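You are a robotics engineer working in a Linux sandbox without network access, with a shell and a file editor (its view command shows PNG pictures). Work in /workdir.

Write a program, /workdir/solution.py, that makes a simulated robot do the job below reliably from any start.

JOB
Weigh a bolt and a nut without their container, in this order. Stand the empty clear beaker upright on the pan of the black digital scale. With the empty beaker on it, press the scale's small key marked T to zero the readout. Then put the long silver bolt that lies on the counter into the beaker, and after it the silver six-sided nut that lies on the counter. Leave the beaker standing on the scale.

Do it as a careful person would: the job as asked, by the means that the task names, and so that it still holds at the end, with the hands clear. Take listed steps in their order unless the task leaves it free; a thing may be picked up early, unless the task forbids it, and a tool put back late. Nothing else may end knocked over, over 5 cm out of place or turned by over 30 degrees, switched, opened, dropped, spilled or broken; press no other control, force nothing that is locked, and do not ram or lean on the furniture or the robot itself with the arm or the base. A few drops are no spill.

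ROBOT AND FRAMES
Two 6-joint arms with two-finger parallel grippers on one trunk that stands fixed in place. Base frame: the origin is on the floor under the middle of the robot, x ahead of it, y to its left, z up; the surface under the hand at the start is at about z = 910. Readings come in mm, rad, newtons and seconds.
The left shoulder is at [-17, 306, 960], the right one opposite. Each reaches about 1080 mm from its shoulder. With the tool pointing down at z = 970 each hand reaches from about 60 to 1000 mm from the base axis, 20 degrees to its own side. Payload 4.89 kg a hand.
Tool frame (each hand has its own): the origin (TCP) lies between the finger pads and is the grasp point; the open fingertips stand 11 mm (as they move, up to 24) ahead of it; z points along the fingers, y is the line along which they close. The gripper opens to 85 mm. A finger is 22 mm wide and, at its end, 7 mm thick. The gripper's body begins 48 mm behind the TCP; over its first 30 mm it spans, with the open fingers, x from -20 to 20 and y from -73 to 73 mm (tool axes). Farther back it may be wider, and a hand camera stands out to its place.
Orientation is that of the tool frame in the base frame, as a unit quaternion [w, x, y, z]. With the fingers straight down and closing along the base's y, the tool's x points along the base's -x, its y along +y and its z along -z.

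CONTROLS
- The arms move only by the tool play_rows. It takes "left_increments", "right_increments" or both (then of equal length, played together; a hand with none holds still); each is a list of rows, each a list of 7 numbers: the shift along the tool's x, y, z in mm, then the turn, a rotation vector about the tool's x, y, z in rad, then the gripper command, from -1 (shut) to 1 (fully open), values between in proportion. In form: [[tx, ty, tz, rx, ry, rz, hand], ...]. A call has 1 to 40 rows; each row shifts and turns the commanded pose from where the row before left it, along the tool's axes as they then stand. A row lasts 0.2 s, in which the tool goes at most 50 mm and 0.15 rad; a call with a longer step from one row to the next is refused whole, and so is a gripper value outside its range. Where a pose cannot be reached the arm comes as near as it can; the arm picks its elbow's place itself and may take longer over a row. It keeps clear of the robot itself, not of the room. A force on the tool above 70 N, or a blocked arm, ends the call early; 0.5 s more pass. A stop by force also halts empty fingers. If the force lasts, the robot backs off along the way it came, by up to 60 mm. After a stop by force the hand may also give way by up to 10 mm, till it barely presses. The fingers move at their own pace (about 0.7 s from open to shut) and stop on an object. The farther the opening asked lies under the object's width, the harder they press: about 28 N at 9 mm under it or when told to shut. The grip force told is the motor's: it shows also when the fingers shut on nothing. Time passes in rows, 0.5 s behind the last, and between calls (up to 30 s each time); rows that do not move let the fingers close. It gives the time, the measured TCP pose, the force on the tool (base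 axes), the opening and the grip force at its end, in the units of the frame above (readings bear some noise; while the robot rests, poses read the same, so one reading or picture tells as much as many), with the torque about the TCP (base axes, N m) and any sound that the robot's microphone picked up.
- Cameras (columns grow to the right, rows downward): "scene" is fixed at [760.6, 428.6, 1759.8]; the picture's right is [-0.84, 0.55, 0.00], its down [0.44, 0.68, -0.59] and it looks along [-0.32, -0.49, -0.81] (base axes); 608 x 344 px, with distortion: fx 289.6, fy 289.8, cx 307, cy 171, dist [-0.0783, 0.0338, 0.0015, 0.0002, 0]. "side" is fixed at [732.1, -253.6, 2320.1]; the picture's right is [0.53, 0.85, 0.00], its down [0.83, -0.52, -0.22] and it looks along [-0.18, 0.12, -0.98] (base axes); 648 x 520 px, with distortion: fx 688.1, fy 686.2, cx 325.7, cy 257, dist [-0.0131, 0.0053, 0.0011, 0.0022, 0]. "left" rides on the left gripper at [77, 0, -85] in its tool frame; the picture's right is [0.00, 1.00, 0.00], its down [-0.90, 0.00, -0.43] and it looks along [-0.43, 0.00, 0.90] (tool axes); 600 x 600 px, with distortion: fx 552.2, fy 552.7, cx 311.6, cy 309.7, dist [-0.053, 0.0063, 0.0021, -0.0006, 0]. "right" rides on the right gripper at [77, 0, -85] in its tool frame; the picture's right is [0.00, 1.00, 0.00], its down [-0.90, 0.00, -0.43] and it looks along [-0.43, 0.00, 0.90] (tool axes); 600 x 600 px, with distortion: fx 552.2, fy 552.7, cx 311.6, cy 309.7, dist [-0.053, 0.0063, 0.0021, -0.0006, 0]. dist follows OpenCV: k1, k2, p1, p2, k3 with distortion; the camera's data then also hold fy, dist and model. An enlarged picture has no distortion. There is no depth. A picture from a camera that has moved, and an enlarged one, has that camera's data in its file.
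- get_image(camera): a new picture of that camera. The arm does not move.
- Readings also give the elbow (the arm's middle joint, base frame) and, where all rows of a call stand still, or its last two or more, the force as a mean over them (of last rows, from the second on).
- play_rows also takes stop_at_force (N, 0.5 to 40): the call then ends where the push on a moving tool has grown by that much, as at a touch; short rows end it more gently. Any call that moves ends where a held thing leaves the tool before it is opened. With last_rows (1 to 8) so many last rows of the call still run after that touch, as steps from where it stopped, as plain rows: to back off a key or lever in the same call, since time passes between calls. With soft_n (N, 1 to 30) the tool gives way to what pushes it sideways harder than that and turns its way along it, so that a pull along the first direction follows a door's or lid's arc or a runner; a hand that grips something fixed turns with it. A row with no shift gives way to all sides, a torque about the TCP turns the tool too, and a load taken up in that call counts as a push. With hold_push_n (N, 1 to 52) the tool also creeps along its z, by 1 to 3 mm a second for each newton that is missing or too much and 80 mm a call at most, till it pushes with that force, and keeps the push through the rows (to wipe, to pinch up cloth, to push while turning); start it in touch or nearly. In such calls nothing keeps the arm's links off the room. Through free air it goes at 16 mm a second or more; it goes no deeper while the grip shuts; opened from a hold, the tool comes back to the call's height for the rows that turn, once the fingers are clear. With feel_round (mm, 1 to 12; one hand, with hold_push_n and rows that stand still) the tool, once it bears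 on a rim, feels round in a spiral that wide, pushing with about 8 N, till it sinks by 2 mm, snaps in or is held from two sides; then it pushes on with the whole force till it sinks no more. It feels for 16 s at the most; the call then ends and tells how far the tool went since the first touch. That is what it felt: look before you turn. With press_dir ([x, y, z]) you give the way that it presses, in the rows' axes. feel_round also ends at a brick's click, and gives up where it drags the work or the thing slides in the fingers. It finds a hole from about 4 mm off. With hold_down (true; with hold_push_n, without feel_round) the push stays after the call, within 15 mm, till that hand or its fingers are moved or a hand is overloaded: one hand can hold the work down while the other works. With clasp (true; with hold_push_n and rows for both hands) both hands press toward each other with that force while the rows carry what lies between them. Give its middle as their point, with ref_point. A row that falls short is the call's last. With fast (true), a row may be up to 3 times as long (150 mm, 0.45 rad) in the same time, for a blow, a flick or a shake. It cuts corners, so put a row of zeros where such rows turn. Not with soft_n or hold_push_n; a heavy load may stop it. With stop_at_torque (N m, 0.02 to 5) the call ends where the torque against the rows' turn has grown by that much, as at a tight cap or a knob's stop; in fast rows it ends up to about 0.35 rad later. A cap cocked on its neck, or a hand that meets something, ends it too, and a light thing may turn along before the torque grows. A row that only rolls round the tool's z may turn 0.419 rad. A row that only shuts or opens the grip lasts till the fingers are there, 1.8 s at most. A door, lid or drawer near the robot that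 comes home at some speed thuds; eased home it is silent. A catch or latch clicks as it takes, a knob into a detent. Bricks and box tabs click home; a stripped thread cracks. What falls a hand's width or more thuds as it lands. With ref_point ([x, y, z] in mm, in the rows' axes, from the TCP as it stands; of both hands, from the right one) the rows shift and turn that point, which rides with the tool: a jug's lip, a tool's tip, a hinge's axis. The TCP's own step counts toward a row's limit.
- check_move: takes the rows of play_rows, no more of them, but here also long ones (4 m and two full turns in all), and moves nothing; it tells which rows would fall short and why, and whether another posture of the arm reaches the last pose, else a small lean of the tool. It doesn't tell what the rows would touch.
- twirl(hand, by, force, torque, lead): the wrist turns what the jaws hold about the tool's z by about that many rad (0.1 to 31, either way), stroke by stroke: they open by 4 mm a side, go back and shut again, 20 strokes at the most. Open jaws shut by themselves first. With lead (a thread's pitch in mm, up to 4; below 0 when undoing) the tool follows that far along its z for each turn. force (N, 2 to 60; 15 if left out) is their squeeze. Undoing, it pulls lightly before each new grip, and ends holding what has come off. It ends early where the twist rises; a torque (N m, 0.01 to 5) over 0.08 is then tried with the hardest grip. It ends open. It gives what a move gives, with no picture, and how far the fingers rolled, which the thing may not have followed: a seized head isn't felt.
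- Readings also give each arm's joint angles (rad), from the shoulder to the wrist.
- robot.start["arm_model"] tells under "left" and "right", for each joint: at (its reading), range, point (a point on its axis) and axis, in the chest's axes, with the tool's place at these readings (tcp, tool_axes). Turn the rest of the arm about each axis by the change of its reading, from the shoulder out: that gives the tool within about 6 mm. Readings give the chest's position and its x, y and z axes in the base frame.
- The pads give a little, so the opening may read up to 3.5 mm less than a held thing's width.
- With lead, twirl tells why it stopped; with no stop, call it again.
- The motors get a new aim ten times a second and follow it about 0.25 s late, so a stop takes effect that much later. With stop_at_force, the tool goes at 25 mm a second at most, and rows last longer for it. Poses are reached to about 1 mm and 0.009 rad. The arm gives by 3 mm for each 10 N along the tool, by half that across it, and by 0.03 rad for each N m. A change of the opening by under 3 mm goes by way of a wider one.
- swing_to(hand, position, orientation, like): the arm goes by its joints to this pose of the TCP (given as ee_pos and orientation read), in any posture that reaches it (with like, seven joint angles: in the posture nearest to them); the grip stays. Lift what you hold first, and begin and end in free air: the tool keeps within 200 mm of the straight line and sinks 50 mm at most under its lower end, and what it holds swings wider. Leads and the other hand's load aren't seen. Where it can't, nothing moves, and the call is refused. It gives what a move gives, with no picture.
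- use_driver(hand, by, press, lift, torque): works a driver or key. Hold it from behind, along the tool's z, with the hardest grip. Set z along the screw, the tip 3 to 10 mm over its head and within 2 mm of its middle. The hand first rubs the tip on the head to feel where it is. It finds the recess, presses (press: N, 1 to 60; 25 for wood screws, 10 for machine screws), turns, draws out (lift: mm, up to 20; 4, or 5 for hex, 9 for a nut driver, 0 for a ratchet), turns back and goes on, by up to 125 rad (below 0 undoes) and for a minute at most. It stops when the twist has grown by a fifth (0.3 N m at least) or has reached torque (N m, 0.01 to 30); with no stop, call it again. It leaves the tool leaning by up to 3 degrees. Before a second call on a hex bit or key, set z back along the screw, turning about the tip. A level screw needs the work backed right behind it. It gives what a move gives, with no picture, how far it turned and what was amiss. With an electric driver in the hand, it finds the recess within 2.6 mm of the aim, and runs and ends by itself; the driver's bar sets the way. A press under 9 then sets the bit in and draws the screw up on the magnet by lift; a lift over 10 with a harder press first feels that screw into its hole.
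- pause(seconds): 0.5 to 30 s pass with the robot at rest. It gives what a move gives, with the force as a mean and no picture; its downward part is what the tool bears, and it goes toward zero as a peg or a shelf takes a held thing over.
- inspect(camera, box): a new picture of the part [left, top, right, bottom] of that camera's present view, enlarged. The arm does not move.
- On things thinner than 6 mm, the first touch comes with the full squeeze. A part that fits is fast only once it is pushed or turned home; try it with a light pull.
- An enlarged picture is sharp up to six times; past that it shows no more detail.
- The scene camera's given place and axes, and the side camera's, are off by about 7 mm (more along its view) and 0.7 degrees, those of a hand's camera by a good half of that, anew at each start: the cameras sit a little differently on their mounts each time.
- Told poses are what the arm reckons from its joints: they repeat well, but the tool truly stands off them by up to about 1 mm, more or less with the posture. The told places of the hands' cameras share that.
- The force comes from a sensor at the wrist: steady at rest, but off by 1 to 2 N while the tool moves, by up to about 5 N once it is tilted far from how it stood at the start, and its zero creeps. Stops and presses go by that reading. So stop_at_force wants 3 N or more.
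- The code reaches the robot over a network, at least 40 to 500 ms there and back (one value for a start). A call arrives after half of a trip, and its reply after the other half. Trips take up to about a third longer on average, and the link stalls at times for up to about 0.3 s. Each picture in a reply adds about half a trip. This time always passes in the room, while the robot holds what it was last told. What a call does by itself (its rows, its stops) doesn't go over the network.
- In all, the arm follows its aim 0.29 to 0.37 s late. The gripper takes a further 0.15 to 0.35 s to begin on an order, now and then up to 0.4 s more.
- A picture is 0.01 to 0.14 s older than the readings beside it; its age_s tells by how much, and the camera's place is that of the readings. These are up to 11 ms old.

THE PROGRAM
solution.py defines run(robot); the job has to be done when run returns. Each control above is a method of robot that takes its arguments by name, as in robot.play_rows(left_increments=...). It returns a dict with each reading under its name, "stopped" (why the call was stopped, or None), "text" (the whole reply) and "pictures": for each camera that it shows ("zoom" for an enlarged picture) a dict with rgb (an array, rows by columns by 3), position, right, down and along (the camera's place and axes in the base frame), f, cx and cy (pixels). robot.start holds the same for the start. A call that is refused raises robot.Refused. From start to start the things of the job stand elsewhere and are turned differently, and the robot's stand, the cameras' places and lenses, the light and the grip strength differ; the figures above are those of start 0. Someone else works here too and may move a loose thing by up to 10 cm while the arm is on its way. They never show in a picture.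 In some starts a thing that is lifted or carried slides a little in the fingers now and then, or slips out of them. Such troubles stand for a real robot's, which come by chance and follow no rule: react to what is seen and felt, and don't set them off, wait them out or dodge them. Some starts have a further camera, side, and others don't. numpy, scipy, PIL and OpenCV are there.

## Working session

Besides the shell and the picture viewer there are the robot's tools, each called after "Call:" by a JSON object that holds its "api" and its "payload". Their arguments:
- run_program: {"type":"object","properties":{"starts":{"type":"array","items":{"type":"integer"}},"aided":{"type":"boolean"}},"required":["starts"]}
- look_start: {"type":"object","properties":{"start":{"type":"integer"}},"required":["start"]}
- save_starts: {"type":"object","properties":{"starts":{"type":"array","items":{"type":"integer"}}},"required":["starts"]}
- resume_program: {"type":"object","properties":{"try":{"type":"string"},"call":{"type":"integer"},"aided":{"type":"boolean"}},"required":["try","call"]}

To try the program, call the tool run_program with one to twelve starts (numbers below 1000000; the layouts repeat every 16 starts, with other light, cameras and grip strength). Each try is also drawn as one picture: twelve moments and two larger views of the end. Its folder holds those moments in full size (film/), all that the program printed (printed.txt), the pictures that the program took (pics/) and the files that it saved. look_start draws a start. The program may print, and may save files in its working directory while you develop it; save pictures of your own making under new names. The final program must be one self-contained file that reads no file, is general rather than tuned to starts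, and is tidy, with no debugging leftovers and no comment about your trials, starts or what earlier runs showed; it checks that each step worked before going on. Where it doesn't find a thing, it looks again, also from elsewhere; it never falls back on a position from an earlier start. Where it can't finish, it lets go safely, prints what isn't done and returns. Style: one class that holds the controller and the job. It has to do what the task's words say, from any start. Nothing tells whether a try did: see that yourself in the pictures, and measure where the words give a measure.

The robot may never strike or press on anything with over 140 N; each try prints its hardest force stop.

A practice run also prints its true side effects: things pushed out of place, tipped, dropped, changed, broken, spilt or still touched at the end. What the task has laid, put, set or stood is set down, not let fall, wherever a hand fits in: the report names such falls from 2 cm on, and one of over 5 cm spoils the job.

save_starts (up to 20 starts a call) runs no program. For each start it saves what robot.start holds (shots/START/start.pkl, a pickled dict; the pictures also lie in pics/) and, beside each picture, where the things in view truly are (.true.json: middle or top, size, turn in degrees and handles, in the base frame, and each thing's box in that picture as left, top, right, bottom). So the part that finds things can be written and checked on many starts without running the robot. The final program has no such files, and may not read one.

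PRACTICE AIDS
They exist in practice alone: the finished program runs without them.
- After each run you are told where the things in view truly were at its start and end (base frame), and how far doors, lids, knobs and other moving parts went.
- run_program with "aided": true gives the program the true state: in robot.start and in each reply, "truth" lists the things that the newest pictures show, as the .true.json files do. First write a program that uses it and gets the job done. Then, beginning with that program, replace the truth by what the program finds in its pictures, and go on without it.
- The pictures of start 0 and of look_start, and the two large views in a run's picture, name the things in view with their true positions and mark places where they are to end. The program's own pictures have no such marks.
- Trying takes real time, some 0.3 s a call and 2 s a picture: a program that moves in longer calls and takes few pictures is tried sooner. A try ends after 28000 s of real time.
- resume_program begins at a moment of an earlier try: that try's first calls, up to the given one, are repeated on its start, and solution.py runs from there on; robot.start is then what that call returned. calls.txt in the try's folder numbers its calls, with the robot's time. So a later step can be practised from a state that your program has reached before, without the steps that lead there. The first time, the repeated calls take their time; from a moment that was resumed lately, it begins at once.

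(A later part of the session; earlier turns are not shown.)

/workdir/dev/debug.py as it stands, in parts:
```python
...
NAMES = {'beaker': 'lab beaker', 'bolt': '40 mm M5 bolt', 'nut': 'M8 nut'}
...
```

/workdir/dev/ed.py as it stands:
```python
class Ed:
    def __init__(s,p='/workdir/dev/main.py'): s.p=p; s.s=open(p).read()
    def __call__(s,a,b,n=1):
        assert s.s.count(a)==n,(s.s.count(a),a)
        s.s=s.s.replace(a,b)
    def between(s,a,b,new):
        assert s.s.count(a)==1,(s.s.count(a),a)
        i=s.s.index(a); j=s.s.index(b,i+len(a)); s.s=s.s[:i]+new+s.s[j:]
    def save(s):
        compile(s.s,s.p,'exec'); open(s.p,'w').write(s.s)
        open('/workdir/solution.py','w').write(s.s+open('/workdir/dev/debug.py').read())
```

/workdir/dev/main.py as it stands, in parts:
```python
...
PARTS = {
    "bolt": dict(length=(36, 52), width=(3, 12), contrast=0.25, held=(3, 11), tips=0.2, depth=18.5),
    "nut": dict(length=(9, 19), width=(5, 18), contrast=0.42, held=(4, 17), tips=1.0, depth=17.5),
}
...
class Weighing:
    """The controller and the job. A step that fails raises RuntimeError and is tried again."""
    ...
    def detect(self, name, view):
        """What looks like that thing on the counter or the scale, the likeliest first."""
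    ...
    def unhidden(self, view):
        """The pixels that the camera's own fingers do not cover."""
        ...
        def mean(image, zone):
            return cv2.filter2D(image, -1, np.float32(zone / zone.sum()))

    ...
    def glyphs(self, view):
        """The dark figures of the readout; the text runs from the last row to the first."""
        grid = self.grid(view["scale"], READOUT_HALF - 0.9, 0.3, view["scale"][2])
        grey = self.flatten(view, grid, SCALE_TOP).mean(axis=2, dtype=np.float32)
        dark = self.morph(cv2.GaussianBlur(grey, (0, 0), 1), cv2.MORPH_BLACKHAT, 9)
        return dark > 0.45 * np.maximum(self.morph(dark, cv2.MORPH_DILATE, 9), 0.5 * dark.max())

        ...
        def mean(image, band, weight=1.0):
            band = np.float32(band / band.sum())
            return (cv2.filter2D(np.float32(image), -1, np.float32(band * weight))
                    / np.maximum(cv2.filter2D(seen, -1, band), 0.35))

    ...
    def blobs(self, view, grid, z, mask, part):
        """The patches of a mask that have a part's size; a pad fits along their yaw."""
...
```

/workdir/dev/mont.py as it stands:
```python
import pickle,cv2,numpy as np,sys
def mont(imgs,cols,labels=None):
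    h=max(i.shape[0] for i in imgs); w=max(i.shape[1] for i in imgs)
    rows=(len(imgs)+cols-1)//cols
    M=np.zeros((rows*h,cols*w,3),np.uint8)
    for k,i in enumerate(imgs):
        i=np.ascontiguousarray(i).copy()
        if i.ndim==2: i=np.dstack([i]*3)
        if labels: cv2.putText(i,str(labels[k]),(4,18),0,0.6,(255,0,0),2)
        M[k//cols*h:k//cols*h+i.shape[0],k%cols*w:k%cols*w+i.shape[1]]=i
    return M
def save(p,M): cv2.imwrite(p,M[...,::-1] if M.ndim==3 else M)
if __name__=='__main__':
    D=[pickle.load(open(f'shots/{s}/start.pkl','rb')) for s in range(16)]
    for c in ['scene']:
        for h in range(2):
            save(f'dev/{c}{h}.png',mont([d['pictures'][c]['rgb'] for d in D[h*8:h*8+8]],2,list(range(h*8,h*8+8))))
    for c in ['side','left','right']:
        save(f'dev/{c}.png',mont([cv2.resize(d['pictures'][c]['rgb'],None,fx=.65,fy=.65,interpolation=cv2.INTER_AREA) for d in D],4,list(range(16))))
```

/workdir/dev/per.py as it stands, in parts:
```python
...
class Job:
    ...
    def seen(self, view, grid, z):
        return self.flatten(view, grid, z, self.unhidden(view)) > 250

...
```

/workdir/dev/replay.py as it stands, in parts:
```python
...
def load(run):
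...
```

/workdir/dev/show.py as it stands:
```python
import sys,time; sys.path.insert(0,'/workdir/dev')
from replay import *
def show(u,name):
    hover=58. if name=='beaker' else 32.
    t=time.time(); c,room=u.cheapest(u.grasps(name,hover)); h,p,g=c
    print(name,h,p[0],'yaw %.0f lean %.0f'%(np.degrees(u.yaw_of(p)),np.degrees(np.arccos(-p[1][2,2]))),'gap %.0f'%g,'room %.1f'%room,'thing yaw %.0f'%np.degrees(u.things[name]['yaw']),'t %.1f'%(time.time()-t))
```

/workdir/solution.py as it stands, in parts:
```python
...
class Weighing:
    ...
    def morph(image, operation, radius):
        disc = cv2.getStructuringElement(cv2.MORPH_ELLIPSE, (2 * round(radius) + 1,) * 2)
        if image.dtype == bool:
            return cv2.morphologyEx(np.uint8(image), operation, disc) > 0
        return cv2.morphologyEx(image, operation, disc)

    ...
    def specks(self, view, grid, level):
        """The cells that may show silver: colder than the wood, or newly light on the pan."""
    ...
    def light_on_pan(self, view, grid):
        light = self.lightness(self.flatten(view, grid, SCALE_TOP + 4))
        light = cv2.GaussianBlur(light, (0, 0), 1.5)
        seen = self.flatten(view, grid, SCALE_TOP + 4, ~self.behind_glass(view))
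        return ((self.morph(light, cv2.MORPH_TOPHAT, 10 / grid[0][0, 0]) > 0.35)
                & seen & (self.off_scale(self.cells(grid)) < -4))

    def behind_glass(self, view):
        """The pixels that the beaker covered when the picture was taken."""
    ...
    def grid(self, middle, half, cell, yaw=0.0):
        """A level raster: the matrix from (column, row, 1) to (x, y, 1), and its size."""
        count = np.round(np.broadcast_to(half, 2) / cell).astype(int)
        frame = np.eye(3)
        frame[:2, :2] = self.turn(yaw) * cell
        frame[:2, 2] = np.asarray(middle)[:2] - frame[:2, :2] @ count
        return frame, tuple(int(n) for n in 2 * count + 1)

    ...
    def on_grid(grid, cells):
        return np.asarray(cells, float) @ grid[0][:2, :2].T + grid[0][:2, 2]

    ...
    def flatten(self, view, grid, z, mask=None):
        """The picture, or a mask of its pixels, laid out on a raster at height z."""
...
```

Call:
{"api": "run_program", "payload": {"starts": [202,212,209,213,215], "aided": true}}

```text
start 202: the program ran to its end; ended at 1206 s after 474 calls; force stops 0; side effects: none; picture: runs/020_start202/film.png
truly, at the start (base frame, mm): lab beaker middle [593.0, -270.0, 957.0], turned 71.0 degrees; kitchen scale pan top [689.0, 0.0, 928.0], turned -90.0 degrees; kitchen scale tare button middle [585.0, -55.0, 929.0], slid to -0.0 (shut 0.0, open 2.0); 40 mm M5 bolt middle [357.0, 229.0, 914.0], turned 83.0 degrees; M8 nut middle [879.0, 79.0, 913.0], turned 74.0 degrees; black printer door middle [648.0, -542.0, 1132.0], turned to 0.0 degrees (shut 0.0, open 100.0)
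truly, at the end (base frame, mm): lab beaker middle [688.0, -2.0, 975.0], turned 72.0 degrees; kitchen scale pan top [689.0, 0.0, 928.0], turned -90.0 degrees; kitchen scale tare button middle [585.0, -55.0, 929.0], slid to -0.0 (shut 0.0, open 2.0); 40 mm M5 bolt middle [686.0, 57.0, 932.0], turned 88.0 degrees; M8 nut middle [879.0, 79.0, 913.0], turned 74.0 degrees; black printer door middle [648.0, -542.0, 1132.0], turned to 0.0 degrees (shut 0.0, open 100.0); small carton right flap middle [540.0, 633.0, 1020.0], turned to -0.0 degrees (shut 0.0, open 150.0); small carton left flap middle [540.0, 738.0, 1020.0], turned to -0.0 degrees (shut 0.0, open 150.0); small carton middle [540.0, 685.0, 964.0], turned -90.0 degrees; black printer head middle [770.0, -526.0, 1240.0], slid to -0.0 (shut -70.0, open 100.0)
truly, parts that move: kitchen scale tare button slides from 0 (shut) to 2 (open) mm: -0 at the start, -0 to 1.5 on the way, -0 at the end; black printer door turns from 0 (shut) to 100 (open) degrees: 0 at the start, 0 to 0 on the way, 0 at the end; small carton right flap turns from 0 (shut) to 150 (open) degrees: -0 at the start, -0 to -0 on the way, -0 at the end; small carton left flap turns from 0 (shut) to 150 (open) degrees: -0 at the start, -0 to -0 on the way, -0 at the end; black printer head slides from -70 (shut) to 100 (open) mm: -0 at the start, -0 to -0 on the way, -0 at the end; large carton right flap turns from 0 (shut) to 150 (open) degrees: -0 at the start, -0 to -0 on the way, -0 at the end
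MODE drop+front
Done: find the scale
Done: stand the beaker on the scale
Done: zero the readout
STAGED drop bolt 68
STAGED shove (-77, -10)
Trying to put the bolt into the beaker: the bolt slipped out of the fingers
Trying to put the bolt into the beaker: the bolt is not found
Trying to put the bolt into the beaker: the bolt is not found
Trying to put the bolt into the beaker: the bolt is not found
Trying to put the bolt into the beaker: the bolt is not found
Trying to put the bolt into the beaker: the bolt is not found
Trying to put the bolt into the beaker: the bolt is not found
Trying to put the bolt into the beaker: the bolt is not found
Not done: put the bolt into the beaker; put the nut into the beaker
cpu 196

start 212: the program ran to its end; ended at 244 s after 123 calls; force stops 0; side effects: none; picture: runs/020_start212/film.png
truly, at the start (base frame, mm): lab beaker middle [601.0, -174.0, 957.0], turned 175.0 degrees; kitchen scale pan top [538.0, 141.0, 928.0], turned -90.0 degrees; kitchen scale tare button middle [434.0, 86.0, 929.0], slid to -0.0 (shut 0.0, open 2.0); 40 mm M5 bolt middle [414.0, 493.0, 914.0], turned -105.0 degrees; M8 nut middle [658.0, 157.0, 913.0], turned -168.0 degrees; kitchen scale middle [520.0, 141.0, 919.0], turned -90.0 degrees
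truly, at the end (base frame, mm): lab beaker middle [520.0, 117.0, 975.0], turned -179.0 degrees; kitchen scale pan top [538.0, 141.0, 928.0], turned -90.0 degrees; kitchen scale tare button middle [434.0, 86.0, 929.0], slid to -0.0 (shut 0.0, open 2.0); 40 mm M5 bolt middle [525.0, 114.0, 936.0], turned -101.0 degrees; M8 nut middle [512.0, 112.0, 938.0], turned 165.0 degrees; small carton right flap middle [540.0, 583.0, 1020.0], turned to -0.0 degrees (shut 0.0, open 150.0); black printer door middle [648.0, -592.0, 1132.0], turned to 0.0 degrees (shut 0.0, open 100.0); small carton left flap middle [540.0, 688.0, 1020.0], turned to -0.0 degrees (shut 0.0, open 150.0); small carton middle [540.0, 635.0, 964.0], turned -90.0 degrees; insulating tape middle [500.0, 471.0, 919.0], turned -90.0 degrees; large carton right flap middle [613.0, 842.0, 1075.0], turned to -0.0 degrees (shut 0.0, open 150.0)
truly, parts that move: kitchen scale tare button slides from 0 (shut) to 2 (open) mm: -0 at the start, -0 to 1.5 on the way, -0 at the end; small carton right flap turns from 0 (shut) to 150 (open) degrees: -0 at the start, -0 to -0 on the way, -0 at the end; small carton left flap turns from 0 (shut) to 150 (open) degrees: -0 at the start, -0 to -0 on the way, -0 at the end; large carton right flap turns from 0 (shut) to 150 (open) degrees: -0 at the start, -0 to -0 on the way, -0 at the end; black printer door turns from 0 (shut) to 100 (open) degrees: 0 at the start, 0 to 0 on the way, 0 at the end
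MODE side25
Done: find the scale
Done: stand the beaker on the scale
Done: zero the readout
Done: put the bolt into the beaker
STAGED shove (-20, -22)
Done: put the nut into the beaker
cpu 20

start 209: the program ran to its end; ended at 313 s after 168 calls; force stops 0; side effects: none; picture: runs/020_start209/film.png
truly, at the start (base frame, mm): lab beaker middle [663.0, -293.0, 957.0], turned 35.0 degrees; kitchen scale pan top [538.0, 67.0, 928.0], turned -90.0 degrees; kitchen scale tare button middle [434.0, 12.0, 929.0], slid to -0.0 (shut 0.0, open 2.0); 40 mm M5 bolt middle [612.0, 220.0, 914.0], turned -3.0 degrees; M8 nut middle [804.0, 194.0, 913.0], turned 66.0 degrees; kitchen scale middle [520.0, 67.0, 919.0], turned -90.0 degrees; black printer door middle [648.0, -542.0, 1132.0], turned to 0.0 degrees (shut 0.0, open 100.0)
truly, at the end (base frame, mm): lab beaker middle [537.0, 66.0, 975.0], turned 36.0 degrees; kitchen scale pan top [538.0, 67.0, 928.0], turned -90.0 degrees; kitchen scale tare button middle [434.0, 12.0, 929.0], slid to -0.0 (shut 0.0, open 2.0); 40 mm M5 bolt middle [542.0, 62.0, 935.0], turned -169.0 degrees; M8 nut middle [531.0, 81.0, 938.0], turned -151.0 degrees; black printer door middle [648.0, -542.0, 1132.0], turned to 0.0 degrees (shut 0.0, open 100.0); small carton right flap middle [540.0, 633.0, 1020.0], turned to -0.0 degrees (shut 0.0, open 150.0); small carton middle [540.0, 685.0, 964.0], turned -90.0 degrees; insulating tape middle [500.0, 397.0, 919.0], turned -90.0 degrees; black printer head middle [770.0, -526.0, 1240.0], slid to -0.0 (shut -70.0, open 100.0)
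truly, parts that move: kitchen scale tare button slides from 0 (shut) to 2 (open) mm: -0 at the start, -0 to 1.5 on the way, -0 at the end; black printer door turns from 0 (shut) to 100 (open) degrees: 0 at the start, 0 to 0 on the way, 0 at the end; small carton right flap turns from 0 (shut) to 150 (open) degrees: -0 at the start, -0 to -0 on the way, -0 at the end; small carton left flap turns from 0 (shut) to 150 (open) degrees: -0 at the start, -0 to -0 on the way, -0 at the end; black printer head slides from -70 (shut) to 100 (open) mm: -0 at the start, -0 to -0 on the way, -0 at the end
MODE off-nut
Done: find the scale
Done: stand the beaker on the scale
Done: zero the readout
Done: put the bolt into the beaker
STAGED shove (0, -140)
Trying to put the nut into the beaker: the beaker is no longer seen on the pan
Done: put the nut into the beaker
cpu 31

start 213: the program ran to its end; ended at 416 s after 219 calls; force stops 0; side effects: none; picture: runs/020_start213/film.png
truly, at the start (base frame, mm): lab beaker middle [445.0, -146.0, 957.0], turned -102.0 degrees; kitchen scale pan top [538.0, 3.0, 928.0], turned -90.0 degrees; kitchen scale tare button middle [434.0, -52.0, 929.0], slid to -0.0 (shut 0.0, open 2.0); 40 mm M5 bolt middle [582.0, 282.0, 914.0], turned -141.0 degrees; M8 nut middle [621.0, 405.0, 913.0], turned 102.0 degrees; insulating tape middle [500.0, 333.0, 919.0], turned -90.0 degrees; small carton right flap middle [540.0, 583.0, 1020.0], turned to -0.0 degrees (shut 0.0, open 150.0); kitchen scale middle [520.0, 3.0, 919.0], turned -90.0 degrees
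truly, at the end (base frame, mm): lab beaker middle [538.0, 2.0, 975.0], turned -110.0 degrees; kitchen scale pan top [538.0, 3.0, 928.0], turned -90.0 degrees; kitchen scale tare button middle [434.0, -52.0, 929.0], slid to -0.0 (shut 0.0, open 2.0); 40 mm M5 bolt middle [539.0, 8.0, 935.0], turned -86.0 degrees; M8 nut middle [531.0, -5.0, 938.0], turned 101.0 degrees; small carton right flap middle [540.0, 583.0, 1020.0], turned to -0.0 degrees (shut 0.0, open 150.0); black printer door middle [648.0, -592.0, 1132.0], turned to 0.0 degrees (shut 0.0, open 100.0); small carton left flap middle [540.0, 688.0, 1020.0], turned to -0.0 degrees (shut 0.0, open 150.0); small carton middle [540.0, 635.0, 964.0], turned -90.0 degrees; insulating tape middle [500.0, 333.0, 919.0], turned -90.0 degrees
truly, parts that move: kitchen scale tare button slides from 0 (shut) to 2 (open) mm: -0 at the start, -0 to 1.6 on the way, -0 at the end; small carton right flap turns from 0 (shut) to 150 (open) degrees: -0 at the start, -0 to -0 on the way, -0 at the end; small carton left flap turns from 0 (shut) to 150 (open) degrees: -0 at the start, -0 to -0 on the way, -0 at the end; black printer door turns from 0 (shut) to 100 (open) degrees: 0 at the start, 0 to 0 on the way, 0 at the end
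MODE off-tare
Done: find the scale
Done: stand the beaker on the scale
STAGED shove (0, -140)
Trying to zero the readout: the readout does not show the beaker's weight
Done: zero the readout
Trying to put the bolt into the beaker: the bolt slipped out of the fingers
Trying to put the bolt into the beaker: the bolt slipped out of the fingers
Done: put the bolt into the beaker
Trying to put the nut into the beaker: the nut slipped out of the fingers
Trying to put the nut into the beaker: the nut slipped out of the fingers
Done: put the nut into the beaker
cpu 43

start 215: the program ran to its end; ended at 218 s after 112 calls; force stops 0; side effects: none; picture: runs/020_start215/film.png
truly, at the start (base frame, mm): lab beaker middle [570.0, -544.0, 957.0], turned -139.0 degrees; kitchen scale pan top [538.0, -108.0, 928.0], turned -90.0 degrees; kitchen scale tare button middle [434.0, -163.0, 929.0], slid to -0.0 (shut 0.0, open 2.0); 40 mm M5 bolt middle [515.0, 17.0, 914.0], turned -2.0 degrees; M8 nut middle [735.0, 80.0, 913.0], turned 130.0 degrees; kitchen scale middle [520.0, -108.0, 919.0], turned -90.0 degrees; black printer door middle [648.0, -592.0, 1132.0], turned to 0.0 degrees (shut 0.0, open 100.0); insulating tape middle [500.0, 222.0, 919.0], turned -90.0 degrees; black printer head middle [770.0, -576.0, 1240.0], slid to -0.0 (shut -70.0, open 100.0)
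truly, at the end (base frame, mm): lab beaker middle [540.0, -107.0, 975.0], turned -140.0 degrees; kitchen scale pan top [538.0, -108.0, 928.0], turned -90.0 degrees; kitchen scale tare button middle [434.0, -163.0, 929.0], slid to -0.0 (shut 0.0, open 2.0); 40 mm M5 bolt middle [542.0, -99.0, 934.0], turned -165.0 degrees; M8 nut middle [552.0, -114.0, 938.0], turned 54.0 degrees; black printer door middle [648.0, -592.0, 1132.0], turned to 0.0 degrees (shut 0.0, open 100.0); black printer head middle [770.0, -576.0, 1240.0], slid to -0.0 (shut -70.0, open 100.0)
truly, parts that move: kitchen scale tare button slides from 0 (shut) to 2 (open) mm: -0 at the start, -0 to 1.5 on the way, -0 at the end; black printer door turns from 0 (shut) to 100 (open) degrees: 0 at the start, 0 to 0 on the way, 0 at the end; black printer head slides from -70 (shut) to 100 (open) mm: -0 at the start, -0 to -0 on the way, -0 at the end; small carton right flap turns from 0 (shut) to 150 (open) degrees: -0 at the start, -0 to -0 on the way, -0 at the end; small carton left flap turns from 0 (shut) to 150 (open) degrees: -0 at the start, -0 to -0 on the way, -0 at the end
MODE drop-in
Done: find the scale
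Done: stand the beaker on the scale
Done: zero the readout
STAGED drop bolt 0
Trying to put the bolt into the beaker: the bolt slipped out of the fingers
Done: put the bolt into the beaker
STAGED drop nut 0
Trying to put the nut into the beaker: the nut slipped out of the fingers
Done: put the nut into the beaker
cpu 23
```

```bash
cd /workdir && cp dev/main_v1.py solution.py && cat dev/replay.py | head -40; grep -n "detect bolt" runs/020_start202/log.txt | sed -n 4,16p | cut -c1-150; cat > /tmp/t.py <<'EOF'
import sys; sys.path.insert(0,'/workdir/dev')
from show import *
w=load('020_start202')
ids=[i for i,v in enumerate(w.all if hasattr(w,'all') else w.views) if 'bolt' in v.get('asked',[]) and v['t']>200]
V=w.all if hasattr(w,'all') else w.views
ims=[];lab=[]
for i in ids[:8]:
    v=V[i]; w.things=dict(v['things']); g=w.grid((688,10),100,0.7)
    im=w.flatten(v,g,932).copy(); m=w.flatten(v,g,932,w.behind_glass(v)); l=w.light_on_pan(v,g)
    im[m&~w.morph(m,cv2.MORPH_ERODE,1)]=(0,255,0); im[w.morph(l,cv2.MORPH_DILATE,1)&~l]=(255,0,0)
    ims.append(im); lab.append(str(i))
save('/workdir/dev/m.png',mont(ims,4,lab))
EOF
python3 /tmp/t.py
```

```text
"""offline access to a run's views"""
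import sys, pickle, types, numpy as np, cv2
sys.path.insert(0, '/workdir/dev')
import main
from main import *
from mont import mont, save
np.set_printoptions(precision=1, suppress=True, linewidth=200)
NAMES = {'beaker': 'lab beaker', 'bolt': '40 mm M5 bolt', 'nut': 'M8 nut'}
def load(run):
    d = pickle.load(open(f'/workdir/runs/{run}/views.pkl', 'rb'))
    w = Weighing.__new__(Weighing)
    w.mount, w.scale, w.things, w.shoulder = d['mount'], d['scale'], d['things'], d['shoulder']
    w.views = []; w.load = None; w.clearance = None; w.front = None
    w.map = w.grid((650, 0), (480, 950), 3.0)
    w.dropped = False; w.before = None
    for v in d['views']:
        v['rgb'] = cv2.imdecode(v['rgb'], 1); v.setdefault('beaker_held', False); w.views.append(v); w.classify(v)
    return w
def upto(w, n):
    import copy
    u = copy.copy(w); u.views = [v for v in w.views[:n + 1] if v.get('survey', v['pose'][0][2] > 1025 and v['gap'] > 80)]; u.things = w.views[n]['things']; u.clearance = None
    return u
def draw_map(w):
    w.build_map(); c = w.clearance
    h = (c < 0).sum(axis=2)
    img = cv2.applyColorMap(np.uint8(h * 255 / c.shape[2]), cv2.COLORMAP_JET)[..., ::-1].copy()
    img[h == 0] = 230
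    img = np.ascontiguousarray(img.transpose(1, 0, 2)[::-1, ::-1])
    def px(x, y): return (int(img.shape[1] - 1 - (y - w.map[0][1, 2]) / 3), int(img.shape[0] - 1 - (x - w.map[0][0, 2]) / 3))
    for x in range(200, 1101, 100):
        for y in range(-900, 901, 100): cv2.circle(img, px(x, y), 2 if (x % 500 == 0 and y % 500 == 0) else 0, (0, 0, 0), -1)
    return img
def overlay(v):
    o = v['rgb'].copy(); o[v['bare']] = o[v['bare']] * 0.6 + np.array([0, 100, 0]); o[v['black']] = o[v['black']] * 0.6 + np.array([100, 0, 0]); return o
def at(w, n, **kw):
    """state as after view n"""
    u = upto(w, n); u.failed = {h: [] for h in SIDE}; u.beaker_stands = False
    u.aim = {h: u.rest_pose(h) for h in SIDE}; u.gap = dict.fromkeys(SIDE, OPEN)
    v = w.views[n]; u.aim[v['camera']] = v['aim']; u.gap[v['camera']] = v['gap']
    u.readings = {f'{h}_grip_width': u.gap[h] for h in SIDE}
92: 125.7    detect bolt in [8] [] true ([357.0, 229.0, 914.0], 83.0)
93: 125.7    detect bolt in [5] [] true ([357.0, 229.0, 914.0], 83.0)
94: 125.7    detect bolt in [4] [(array([356.1, 229.7]), 83, 910.0, -149.54, 45.3)] true ([357.0, 229.0, 914.0], 83.0)
97: 130.5    detect bolt in [23] [(array([355.9, 229.4]), 84, 910.0, -4.2, 45.2)] true ([357.0, 229.0, 914.0], 83.0)
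102: 135.8    detect bolt in [24] [(array([355.8, 228.9]), 83, 910.0, -14.01, 45.7)] true ([357.0, 229.0, 914.0], 83.0)
107: 142.6    detect bolt in [25] [(array([355.7, 228.4]), 83, 910.0, -28.71, 46.3)] true ([357.0, 229.0, 914.0], 83.0)
188: 239.8    detect bolt in [37] [] true ([686.0, 57.0, 932.0], 88.0)
191: 243.2    detect bolt in [38] [] true ([686.0, 57.0, 932.0], 88.0)
195: 251.9    detect bolt in [39] [] true ([686.0, 57.0, 932.0], 88.0)
199: 261.8    detect bolt in [40] [] true ([686.0, 57.0, 932.0], 88.0)
202: 266.4    detect bolt in [41] [] true ([686.0, 57.0, 932.0], 88.0)
205: 270.8    detect bolt in [42] [] true ([686.0, 57.0, 932.0], 88.0)
208: 275.2    detect bolt in [43] [] true ([686.0, 57.0, 932.0], 88.0)
```

View /workdir/dev/m.png

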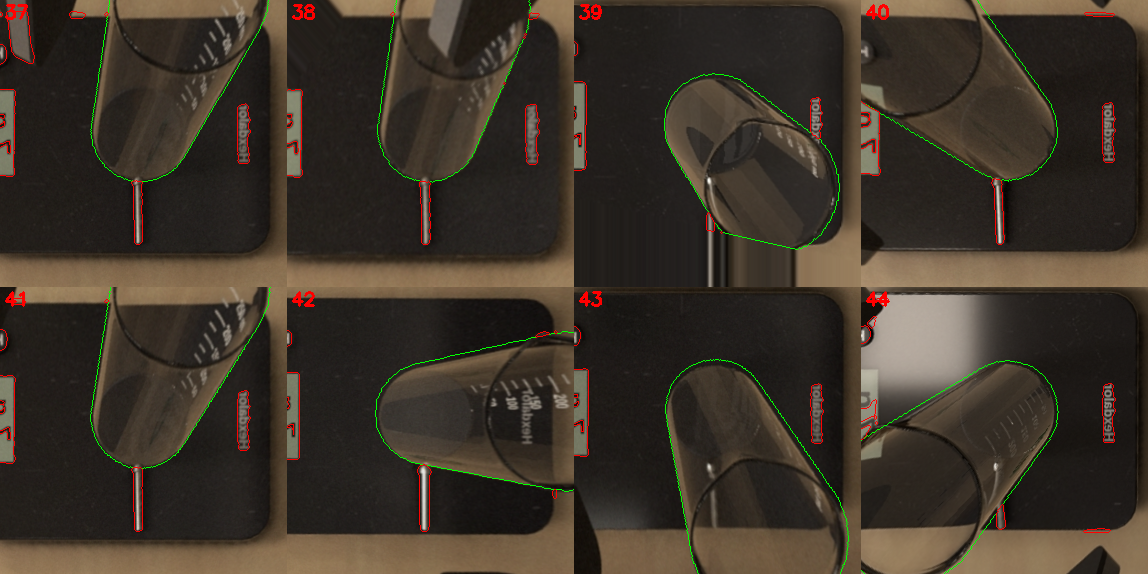

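```bash
cd /workdir && cat > /tmp/e.py <<'EOF'
import sys; sys.path.insert(0,'/workdir/dev')
from ed import Ed
rep=Ed()
rep('''        seen = self.flatten(view, grid, z, self.unhidden(view) & ~self.behind_glass(view))
''','''        seen = self.flatten(view, grid, z, self.unhidden(view))
        glass = self.flatten(view, grid, z, self.behind_glass(view))
''')
rep('''                    and limits["width"][0] < width < limits["width"][1] and seen[patch].all()
''','''                    and limits["width"][0] < width < limits["width"][1]
                    and seen[patch].all() and glass[patch].mean() < 0.1
''')
rep.save()
EOF
python3 /tmp/e.py; cat > /tmp/fp.py <<'EOF'
import sys,glob,os; sys.path.insert(0,'/workdir/dev')
from replay import *
import main_v1
from multiprocessing import Pool
def one(run):
    w=load(run); out=[]; n=0
    tops=[v for v in w.views if v['axes'][2,2]<-0.9995 and abs(v['place'][2]-1237)<6]
    w.unloaded=w.before=tops[0]; w.dropped=True
    for i,v in enumerate(w.views[:70]):
        if v['t']<=tops[0]['t']: continue
        w.things=dict(v['things'])
        for name in PARTS:
            new=w.detect(name,v); w.blobs=lambda *a: main_v1.Weighing.blobs(w,*a); old=w.detect(name,v); del w.blobs; n+=1
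            for f in new:
                if not any(np.linalg.norm(f['place']-o['place'])<1 for o in old):
                    t=v['truth'][NAMES[name]]['centre']; out.append((run,i,name,f['place'].round(),f['level'],'err %.0f'%np.linalg.norm(f['place']-t[:2])))
    return n,out
runs=[os.path.basename(d) for p in('016','019','020') for d in sorted(glob.glob(f'/workdir/runs/{p}_*'))]
cv2.setNumThreads(1)
with Pool(4) as p: r=p.map(one,runs)
print(sum(n for n,_ in r))
for _,o in r:
    for x in o: print(*x)
EOF
python3 /tmp/fp.py; cat dev/main.py dev/debug.py dev/fault.py > solution.py
```

```text
900
019_start208 30 bolt [498.  -7.] 928.0 err 0
020_start202 26 bolt [684.  57.] 928.0 err 2
020_start202 35 bolt [684.  58.] 928.0 err 2
020_start202 37 bolt [684.  58.] 928.0 err 2
020_start202 38 bolt [685.  59.] 928.0 err 2
020_start202 40 bolt [684.  58.] 928.0 err 2
020_start202 41 bolt [684.  58.] 928.0 err 2
020_start202 42 bolt [684.  57.] 928.0 err 2
020_start202 45 bolt [683.  58.] 928.0 err 3
020_start202 57 bolt [684.  57.] 928.0 err 2
020_start202 58 bolt [684.  58.] 928.0 err 2
020_start202 60 bolt [684.  58.] 928.0 err 2
020_start202 61 bolt [684.  58.] 928.0 err 2
020_start202 62 bolt [684.  57.] 928.0 err 2
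```

Call:
{"api": "run_program", "payload": {"starts": [202,210,211], "aided": true}}

```text
start 202: the program ran to its end; ended at 1066 s after 425 calls; force stops 0; side effects: none; picture: runs/021_start202/film.png
truly, at the start (base frame, mm): lab beaker middle [593.0, -270.0, 957.0], turned 71.0 degrees; kitchen scale pan top [689.0, 0.0, 928.0], turned -90.0 degrees; kitchen scale tare button middle [585.0, -55.0, 929.0], slid to -0.0 (shut 0.0, open 2.0); 40 mm M5 bolt middle [357.0, 229.0, 914.0], turned 83.0 degrees; M8 nut middle [879.0, 79.0, 913.0], turned 74.0 degrees; black printer door middle [648.0, -542.0, 1132.0], turned to 0.0 degrees (shut 0.0, open 100.0)
truly, at the end (base frame, mm): lab beaker middle [687.0, -3.0, 975.0], turned 71.0 degrees; kitchen scale pan top [689.0, 0.0, 928.0], turned -90.0 degrees; kitchen scale tare button middle [585.0, -55.0, 929.0], slid to -0.0 (shut 0.0, open 2.0); 40 mm M5 bolt middle [687.0, 4.0, 935.0], turned -83.0 degrees; M8 nut middle [879.0, 79.0, 913.0], turned 74.0 degrees; black printer door middle [648.0, -542.0, 1132.0], turned to 0.0 degrees (shut 0.0, open 100.0); small carton right flap middle [540.0, 633.0, 1020.0], turned to -0.0 degrees (shut 0.0, open 150.0); small carton left flap middle [540.0, 738.0, 1020.0], turned to -0.0 degrees (shut 0.0, open 150.0); small carton middle [540.0, 685.0, 964.0], turned -90.0 degrees; black printer head middle [770.0, -526.0, 1240.0], slid to -0.0 (shut -70.0, open 100.0); spare fan middle [600.0, 645.0, 921.0], turned -82.0 degrees
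truly, parts that move: kitchen scale tare button slides from 0 (shut) to 2 (open) mm: -0 at the start, -0 to 1.5 on the way, -0 at the end; black printer door turns from 0 (shut) to 100 (open) degrees: 0 at the start, 0 to 0 on the way, 0 at the end; small carton right flap turns from 0 (shut) to 150 (open) degrees: -0 at the start, -0 to -0 on the way, -0 at the end; small carton left flap turns from 0 (shut) to 150 (open) degrees: -0 at the start, -0 to -0 on the way, -0 at the end; black printer head slides from -70 (shut) to 100 (open) mm: -0 at the start, -0 to -0 on the way, -0 at the end; large carton right flap turns from 0 (shut) to 150 (open) degrees: -0 at the start, -0 to -0 on the way, -0 at the end
MODE drop+front
Done: find the scale
Done: stand the beaker on the scale
Done: zero the readout
STAGED drop bolt 68
STAGED shove (-77, -10)
Trying to put the bolt into the beaker: the bolt slipped out of the fingers
Trying to put the bolt into the beaker: the bolt has to be laid in the open and taken anew
Trying to put the bolt into the beaker: the bolt does not show
Trying to put the bolt into the beaker: the bolt is not found
Trying to put the bolt into the beaker: the bolt is not found
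Trying to put the bolt into the beaker: the bolt is not found
Trying to put the bolt into the beaker: the bolt is not found
Trying to put the bolt into the beaker: the bolt is not found
Not done: put the bolt into the beaker; put the nut into the beaker
cpu 136

start 210: the program ran to its end; ended at 1010 s after 437 calls; force stops 0; side effects: none; picture: runs/021_start210/film.png
truly, at the start (base frame, mm): lab beaker middle [588.0, -285.0, 957.0], turned 179.0 degrees; kitchen scale pan top [703.0, 50.0, 928.0], turned -90.0 degrees; kitchen scale tare button middle [599.0, -5.0, 929.0], slid to -0.0 (shut 0.0, open 2.0); 40 mm M5 bolt middle [456.0, 142.0, 914.0], turned 40.0 degrees; M8 nut middle [787.0, 215.0, 913.0], turned -112.0 degrees; black printer door middle [648.0, -492.0, 1132.0], turned to 0.0 degrees (shut 0.0, open 100.0); black printer head middle [770.0, -476.0, 1240.0], slid to -0.0 (shut -70.0, open 100.0)
truly, at the end (base frame, mm): lab beaker middle [705.0, 49.0, 975.0], turned 180.0 degrees; kitchen scale pan top [703.0, 50.0, 928.0], turned -90.0 degrees; kitchen scale tare button middle [599.0, -5.0, 929.0], slid to -0.0 (shut 0.0, open 2.0); 40 mm M5 bolt middle [708.0, 40.0, 934.0], turned 32.0 degrees; M8 nut middle [787.0, 215.0, 913.0], turned -112.0 degrees; black printer door middle [648.0, -492.0, 1132.0], turned to 0.0 degrees (shut 0.0, open 100.0); small carton right flap middle [540.0, 683.0, 1020.0], turned to -0.0 degrees (shut 0.0, open 150.0); small carton left flap middle [540.0, 788.0, 1020.0], turned to -0.0 degrees (shut 0.0, open 150.0); black printer head middle [770.0, -476.0, 1240.0], slid to -0.0 (shut -70.0, open 100.0); small carton middle [540.0, 735.0, 964.0], turned -90.0 degrees
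truly, parts that move: kitchen scale tare button slides from 0 (shut) to 2 (open) mm: -0 at the start, -0 to 1.5 on the way, -0 at the end; black printer door turns from 0 (shut) to 100 (open) degrees: 0 at the start, 0 to 0 on the way, 0 at the end; black printer head slides from -70 (shut) to 100 (open) mm: -0 at the start, -0 to -0 on the way, -0 at the end; small carton right flap turns from 0 (shut) to 150 (open) degrees: -0 at the start, -0 to -0 on the way, -0 at the end; small carton left flap turns from 0 (shut) to 150 (open) degrees: -0 at the start, -0 to -0 on the way, -0 at the end; large carton right flap turns from 0 (shut) to 150 (open) degrees: -0 at the start, -0 to -0 on the way, -0 at the end
MODE drop+front
Done: find the scale
Done: stand the beaker on the scale
Done: zero the readout
STAGED drop bolt 68
STAGED shove (-77, -10)
Trying to put the bolt into the beaker: the bolt slipped out of the fingers
Trying to put the bolt into the beaker: the bolt does not show
Trying to put the bolt into the beaker: the bolt is not found
Trying to put the bolt into the beaker: the bolt is not found
Trying to put the bolt into the beaker: the bolt is not found
Trying to put the bolt into the beaker: the bolt is not found
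Trying to put the bolt into the beaker: the bolt is not found
Trying to put the bolt into the beaker: the bolt is not found
Not done: put the bolt into the beaker; put the nut into the beaker
cpu 167

start 211: the program ran to its end; ended at 345 s after 187 calls; force stops 0; side effects: none; picture: runs/021_start211/film.png
truly, at the start (base frame, mm): lab beaker middle [500.0, -443.0, 957.0], turned 69.0 degrees; kitchen scale pan top [538.0, -133.0, 928.0], turned -90.0 degrees; kitchen scale tare button middle [434.0, -188.0, 929.0], slid to -0.0 (shut 0.0, open 2.0); 40 mm M5 bolt middle [459.0, 288.0, 914.0], turned 40.0 degrees; M8 nut middle [701.0, 166.0, 913.0], turned -113.0 degrees; black printer door middle [648.0, -542.0, 1132.0], turned to 0.0 degrees (shut 0.0, open 100.0); black printer head middle [770.0, -526.0, 1240.0], slid to -0.0 (shut -70.0, open 100.0); insulating tape middle [500.0, 197.0, 919.0], turned -90.0 degrees; kitchen scale middle [520.0, -133.0, 919.0], turned -90.0 degrees
truly, at the end (base frame, mm): lab beaker middle [536.0, -135.0, 975.0], turned 63.0 degrees; kitchen scale pan top [538.0, -133.0, 928.0], turned -90.0 degrees; kitchen scale tare button middle [434.0, -188.0, 929.0], slid to -0.0 (shut 0.0, open 2.0); 40 mm M5 bolt middle [535.0, -137.0, 934.0], turned 93.0 degrees; M8 nut middle [545.0, -133.0, 938.0], turned -91.0 degrees; black printer door middle [648.0, -542.0, 1132.0], turned to 0.0 degrees (shut 0.0, open 100.0); small carton right flap middle [540.0, 633.0, 1020.0], turned to -0.0 degrees (shut 0.0, open 150.0); small carton middle [540.0, 685.0, 964.0], turned -90.0 degrees; black printer head middle [770.0, -526.0, 1240.0], slid to -0.0 (shut -70.0, open 100.0)
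truly, parts that move: kitchen scale tare button slides from 0 (shut) to 2 (open) mm: -0 at the start, -0 to 1.4 on the way, -0 at the end; black printer door turns from 0 (shut) to 100 (open) degrees: 0 at the start, 0 to 0 on the way, 0 at the end; black printer head slides from -70 (shut) to 100 (open) mm: -0 at the start, -0 to -0 on the way, -0 at the end; small carton right flap turns from 0 (shut) to 150 (open) degrees: -0 at the start, -0 to -0 on the way, -0 at the end; small carton left flap turns from 0 (shut) to 150 (open) degrees: -0 at the start, -0 to -0 on the way, -0 at the end
MODE drop+front
Done: find the scale
Done: stand the beaker on the scale
Done: zero the readout
Trying to put the bolt into the beaker: the bolt slipped out of the fingers
STAGED drop bolt 68
STAGED shove (-77, -10)
Trying to put the bolt into the beaker: the bolt slipped out of the fingers
Done: put the bolt into the beaker
Done: put the nut into the beaker
cpu 37
```

```bash
cd /workdir && cat > /tmp/e.py <<'EOF'
import sys; sys.path.insert(0,'/workdir/dev')
from ed import Ed
rep=Ed()
rep('''        self.unloaded = None  # the scale from above, before any part is handled
        self.before = None  # the same, before the next part goes in
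''','''        self.settled = None  # the scale from above, before the next part was taken up
        self.before = None  # the same, but taken anew whenever the beaker has moved
''')
rep('''            self.unloaded = self.unloaded or self.before
''','''            self.settled = self.settled or self.before
''')
rep('self.light_on_pan(self.unloaded, grid)','self.light_on_pan(self.settled, grid)')
rep('''        was, now = self.glyphs(self.before), self.glyphs(view)
''','''        was, now = self.glyphs(self.settled), self.glyphs(view)
''')
rep('''            self.before, self.dropped = view, False
''','''            self.settled, self.before, self.dropped = view, view, False
''')
rep.save()
EOF
python3 /tmp/e.py; grep -n "unloaded" dev/main.py; awk 'length>100 {print FILENAME": "FNR": "length}' dev/main.py; diff dev/main_v1.py dev/main.py | grep -c '^[<>]'; cat dev/main.py dev/debug.py dev/fault.py > solution.py
```

```text
48
```

Call:
{"api": "run_program", "payload": {"starts": [202,210], "aided": true}}

```text
start 202: the program ran to its end; ended at 1376 s after 530 calls; force stops 0; side effects: none; picture: runs/022_start202/film.png
truly, at the start (base frame, mm): lab beaker middle [593.0, -270.0, 957.0], turned 71.0 degrees; kitchen scale pan top [689.0, 0.0, 928.0], turned -90.0 degrees; kitchen scale tare button middle [585.0, -55.0, 929.0], slid to -0.0 (shut 0.0, open 2.0); 40 mm M5 bolt middle [357.0, 229.0, 914.0], turned 83.0 degrees; M8 nut middle [879.0, 79.0, 913.0], turned 74.0 degrees; black printer door middle [648.0, -542.0, 1132.0], turned to 0.0 degrees (shut 0.0, open 100.0)
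truly, at the end (base frame, mm): lab beaker middle [688.0, -1.0, 975.0], turned 72.0 degrees; kitchen scale pan top [689.0, 0.0, 928.0], turned -90.0 degrees; kitchen scale tare button middle [585.0, -55.0, 929.0], slid to -0.0 (shut 0.0, open 2.0); 40 mm M5 bolt middle [676.0, 55.0, 931.0], turned 128.0 degrees; M8 nut middle [879.0, 79.0, 913.0], turned 74.0 degrees; black printer door middle [648.0, -542.0, 1132.0], turned to 0.0 degrees (shut 0.0, open 100.0); small carton right flap middle [540.0, 633.0, 1020.0], turned to -0.0 degrees (shut 0.0, open 150.0); small carton left flap middle [540.0, 738.0, 1020.0], turned to -0.0 degrees (shut 0.0, open 150.0); small carton middle [540.0, 685.0, 964.0], turned -90.0 degrees; black printer head middle [770.0, -526.0, 1240.0], slid to -0.0 (shut -70.0, open 100.0)
truly, parts that move: kitchen scale tare button slides from 0 (shut) to 2 (open) mm: -0 at the start, -0 to 1.5 on the way, -0 at the end; black printer door turns from 0 (shut) to 100 (open) degrees: 0 at the start, 0 to 0 on the way, 0 at the end; small carton right flap turns from 0 (shut) to 150 (open) degrees: -0 at the start, -0 to -0 on the way, -0 at the end; small carton left flap turns from 0 (shut) to 150 (open) degrees: -0 at the start, -0 to -0 on the way, -0 at the end; black printer head slides from -70 (shut) to 100 (open) mm: -0 at the start, -0 to -0 on the way, -0 at the end; large carton right flap turns from 0 (shut) to 150 (open) degrees: -0 at the start, -0 to -0 on the way, -0 at the end
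MODE drop+front
Done: find the scale
Done: stand the beaker on the scale
Done: zero the readout
STAGED drop bolt 68
STAGED shove (-77, -10)
Trying to put the bolt into the beaker: the bolt slipped out of the fingers
Trying to put the bolt into the beaker: the bolt is not found
Trying to put the bolt into the beaker: the bolt is not found
Trying to put the bolt into the beaker: the bolt is not found
Trying to put the bolt into the beaker: the bolt is not found
Trying to put the bolt into the beaker: the bolt is not found
Trying to put the bolt into the beaker: the bolt is not found
Trying to put the bolt into the beaker: the bolt is not found
Not done: put the bolt into the beaker; put the nut into the beaker
cpu 242

start 210: the program ran to its end; ended at 476 s after 223 calls; force stops 0; side effects: none; picture: runs/022_start210/film.png
truly, at the start (base frame, mm): lab beaker middle [588.0, -285.0, 957.0], turned 179.0 degrees; kitchen scale pan top [703.0, 50.0, 928.0], turned -90.0 degrees; kitchen scale tare button middle [599.0, -5.0, 929.0], slid to -0.0 (shut 0.0, open 2.0); 40 mm M5 bolt middle [456.0, 142.0, 914.0], turned 40.0 degrees; M8 nut middle [787.0, 215.0, 913.0], turned -112.0 degrees; black printer door middle [648.0, -492.0, 1132.0], turned to 0.0 degrees (shut 0.0, open 100.0); black printer head middle [770.0, -476.0, 1240.0], slid to -0.0 (shut -70.0, open 100.0)
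truly, at the end (base frame, mm): lab beaker middle [706.0, 48.0, 975.0], turned 179.0 degrees; kitchen scale pan top [703.0, 50.0, 928.0], turned -90.0 degrees; kitchen scale tare button middle [599.0, -5.0, 929.0], slid to -0.0 (shut 0.0, open 2.0); 40 mm M5 bolt middle [689.0, 54.0, 936.0], turned 71.0 degrees; M8 nut middle [703.0, 65.0, 935.0], turned 73.0 degrees; black printer door middle [648.0, -492.0, 1132.0], turned to 0.0 degrees (shut 0.0, open 100.0); small carton right flap middle [540.0, 683.0, 1020.0], turned to -0.0 degrees (shut 0.0, open 150.0); black printer head middle [770.0, -476.0, 1240.0], slid to -0.0 (shut -70.0, open 100.0); small carton middle [540.0, 735.0, 964.0], turned -90.0 degrees
truly, parts that move: kitchen scale tare button slides from 0 (shut) to 2 (open) mm: -0 at the start, -0 to 1.5 on the way, -0 at the end; black printer door turns from 0 (shut) to 100 (open) degrees: 0 at the start, 0 to 0 on the way, 0 at the end; black printer head slides from -70 (shut) to 100 (open) mm: -0 at the start, -0 to -0 on the way, -0 at the end; small carton right flap turns from 0 (shut) to 150 (open) degrees: -0 at the start, -0 to -0 on the way, -0 at the end; small carton left flap turns from 0 (shut) to 150 (open) degrees: -0 at the start, -0 to -0 on the way, -0 at the end
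MODE drop+front
Done: find the scale
Done: stand the beaker on the scale
Done: zero the readout
STAGED drop bolt 68
STAGED shove (-77, -10)
Trying to put the bolt into the beaker: the bolt slipped out of the fingers
Trying to put the bolt into the beaker: the bolt has to be laid in the open and taken anew
Done: put the bolt into the beaker
Done: put the nut into the beaker
cpu 41
```

```bash
cd /workdir && cp dev/main_v1.py solution.py && grep -n -E "detect bolt|TRUE (40|lab)" runs/022_start202/log.txt | awk -F: '$1>125' | sed -n 1,16p | cut -c1-140; cat > /tmp/t.py <<'EOF'
import sys; sys.path.insert(0,'/workdir/dev')
from show import *
w=load('022_start202'); V=w.views
tops=[v for v in V if v['axes'][2,2]<-0.9995 and abs(v['place'][2]-1237)<6]; w.settled=tops[0]
ids=[i for i,v in enumerate(V) if 'bolt' in v.get('asked',[]) and v['t']>200]
ims=[];lab=[]
for i in ids[:8]:
    v=V[i]; w.things=dict(v['things']); g=w.grid((688,10),100,0.7)
    im=w.flatten(v,g,932).copy(); m=w.flatten(v,g,932,w.behind_glass(v)); l=w.specks(v,g,928.0)
    L,n=ndimage.label(l)
    for k in range(1,n+1):
        p=w.on_grid(g,np.argwhere(L==k)[:,::-1])
        if len(p)>80 and np.linalg.norm(p.mean(0)-(676,55))<25:
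            print(i,p.mean(0),np.round(cv2.minAreaRect(np.float32(p))[1]),'glass %.2f'%m[w.morph(L==k,cv2.MORPH_DILATE,2)].mean())
    im[m&~w.morph(m,cv2.MORPH_ERODE,1)]=(0,255,0); im[w.morph(l,cv2.MORPH_DILATE,1)&~l]=(255,0,0)
    ims.append(im); lab.append(str(i))
save('/workdir/dev/m.png',mont(ims,4,lab))
EOF
python3 /tmp/t.py
```

```text
134: 189.8         TRUE lab beaker ([687.0, -3.0, 975.0], 72.0, 0)
138: 192.7         TRUE lab beaker ([686.0, -3.0, 988.0], 72.0, 0)
140: 195.1         TRUE lab beaker ([610.0, -12.0, 987.0], 72.0, 0)
142: 198.1         TRUE lab beaker ([610.0, -12.0, 975.0], 72.0, 0)
164: 222.6         TRUE lab beaker ([609.0, -12.0, 975.0], 72.0, 0)
168: 225.6         TRUE lab beaker ([609.0, -12.0, 987.0], 72.0, 0)
172: 229.4         TRUE lab beaker ([609.0, -12.0, 989.0], 72.0, 0)
174: 231.9         TRUE lab beaker ([688.0, -1.0, 988.0], 72.0, 0)
176: 235.0         TRUE lab beaker ([688.0, -1.0, 975.0], 72.0, 0)
188: 256.2    detect bolt in [38] [] true ([676.0, 55.0, 931.0], 128.0)
191: 259.9    detect bolt in [39] [(array([675. ,  56.9]), 126, 928.0, -123.46, 41.2)] true ([676.0, 55.0, 931.0], 128.0)
194: 263.6    detect bolt in [40] [] true ([676.0, 55.0, 931.0], 128.0)
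198: 272.7    detect bolt in [41] [] true ([676.0, 55.0, 931.0], 128.0)
202: 282.8    detect bolt in [42] [] true ([676.0, 55.0, 931.0], 128.0)
205: 287.4    detect bolt in [43] [] true ([676.0, 55.0, 931.0], 128.0)
208: 292.5    detect bolt in [44] [] true ([676.0, 55.0, 931.0], 128.0)
38 [674.7  55.7] [ 5. 46.] glass 0.03
39 [675.3  56.5] [ 5. 44.] glass 0.03
40 [676.   54.4] [ 6. 46.] glass 0.02
41 [670.6  57.9] [ 6. 20.] glass 0.06
42 [675.6  55. ] [ 6. 45.] glass 0.03
43 [674.8  55.8] [ 5. 45.] glass 0.03
44 [673.8  56. ] [ 6. 43.] glass 0.02
```

View /workdir/dev/m.png

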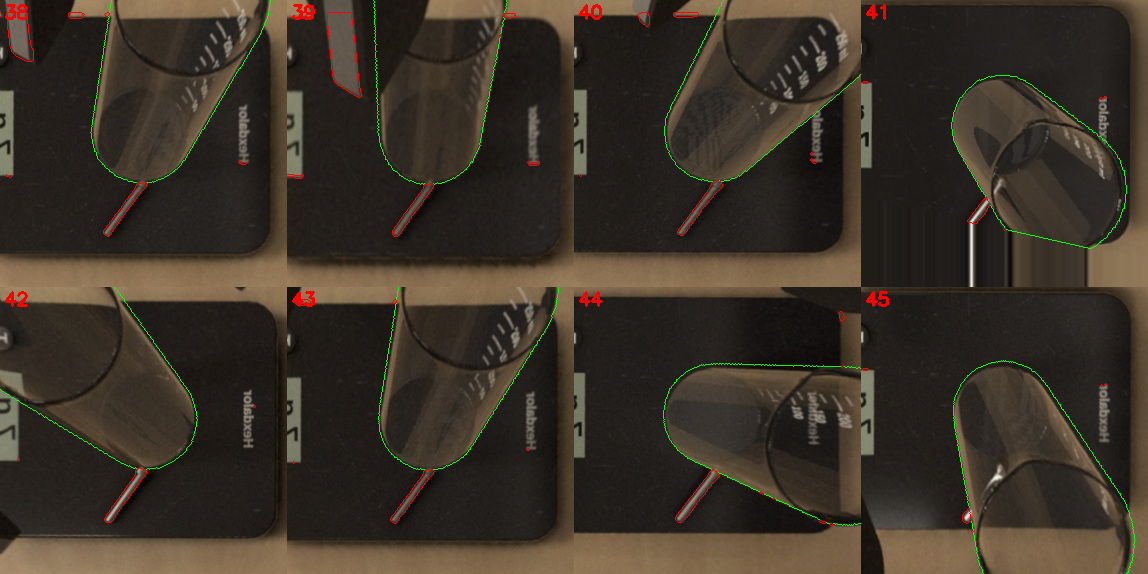

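```bash
cd /workdir && sed -i "s/v=V\[i\]; w.things/v=V[i]; print(' later',v.pop('beaker')['place'],'then',v['things']['beaker']['place'],end=' '); w.things/" /tmp/t.py && sed -i 's/ids\[:8\]/[38,40,42,44]/; s/<25:/<70:/' /tmp/t.py && python3 /tmp/t.py
```

```text
 later [688.2  -0.3] then [688.1   0.7] 38 [674.3  56.2] [ 5. 45.] glass 0.03
 later [688.2  -0.3] then [688.1   0.7] 40 [675.5  55. ] [ 6. 46.] glass 0.03
 later [688.2  -0.3] then [688.1   0.7] 42 [675.3  55.5] [ 6. 44.] glass 0.03
 later [688.2  -0.3] then [688.1   0.7] 44 [673.6  56.4] [ 6. 43.] glass 0.02
```

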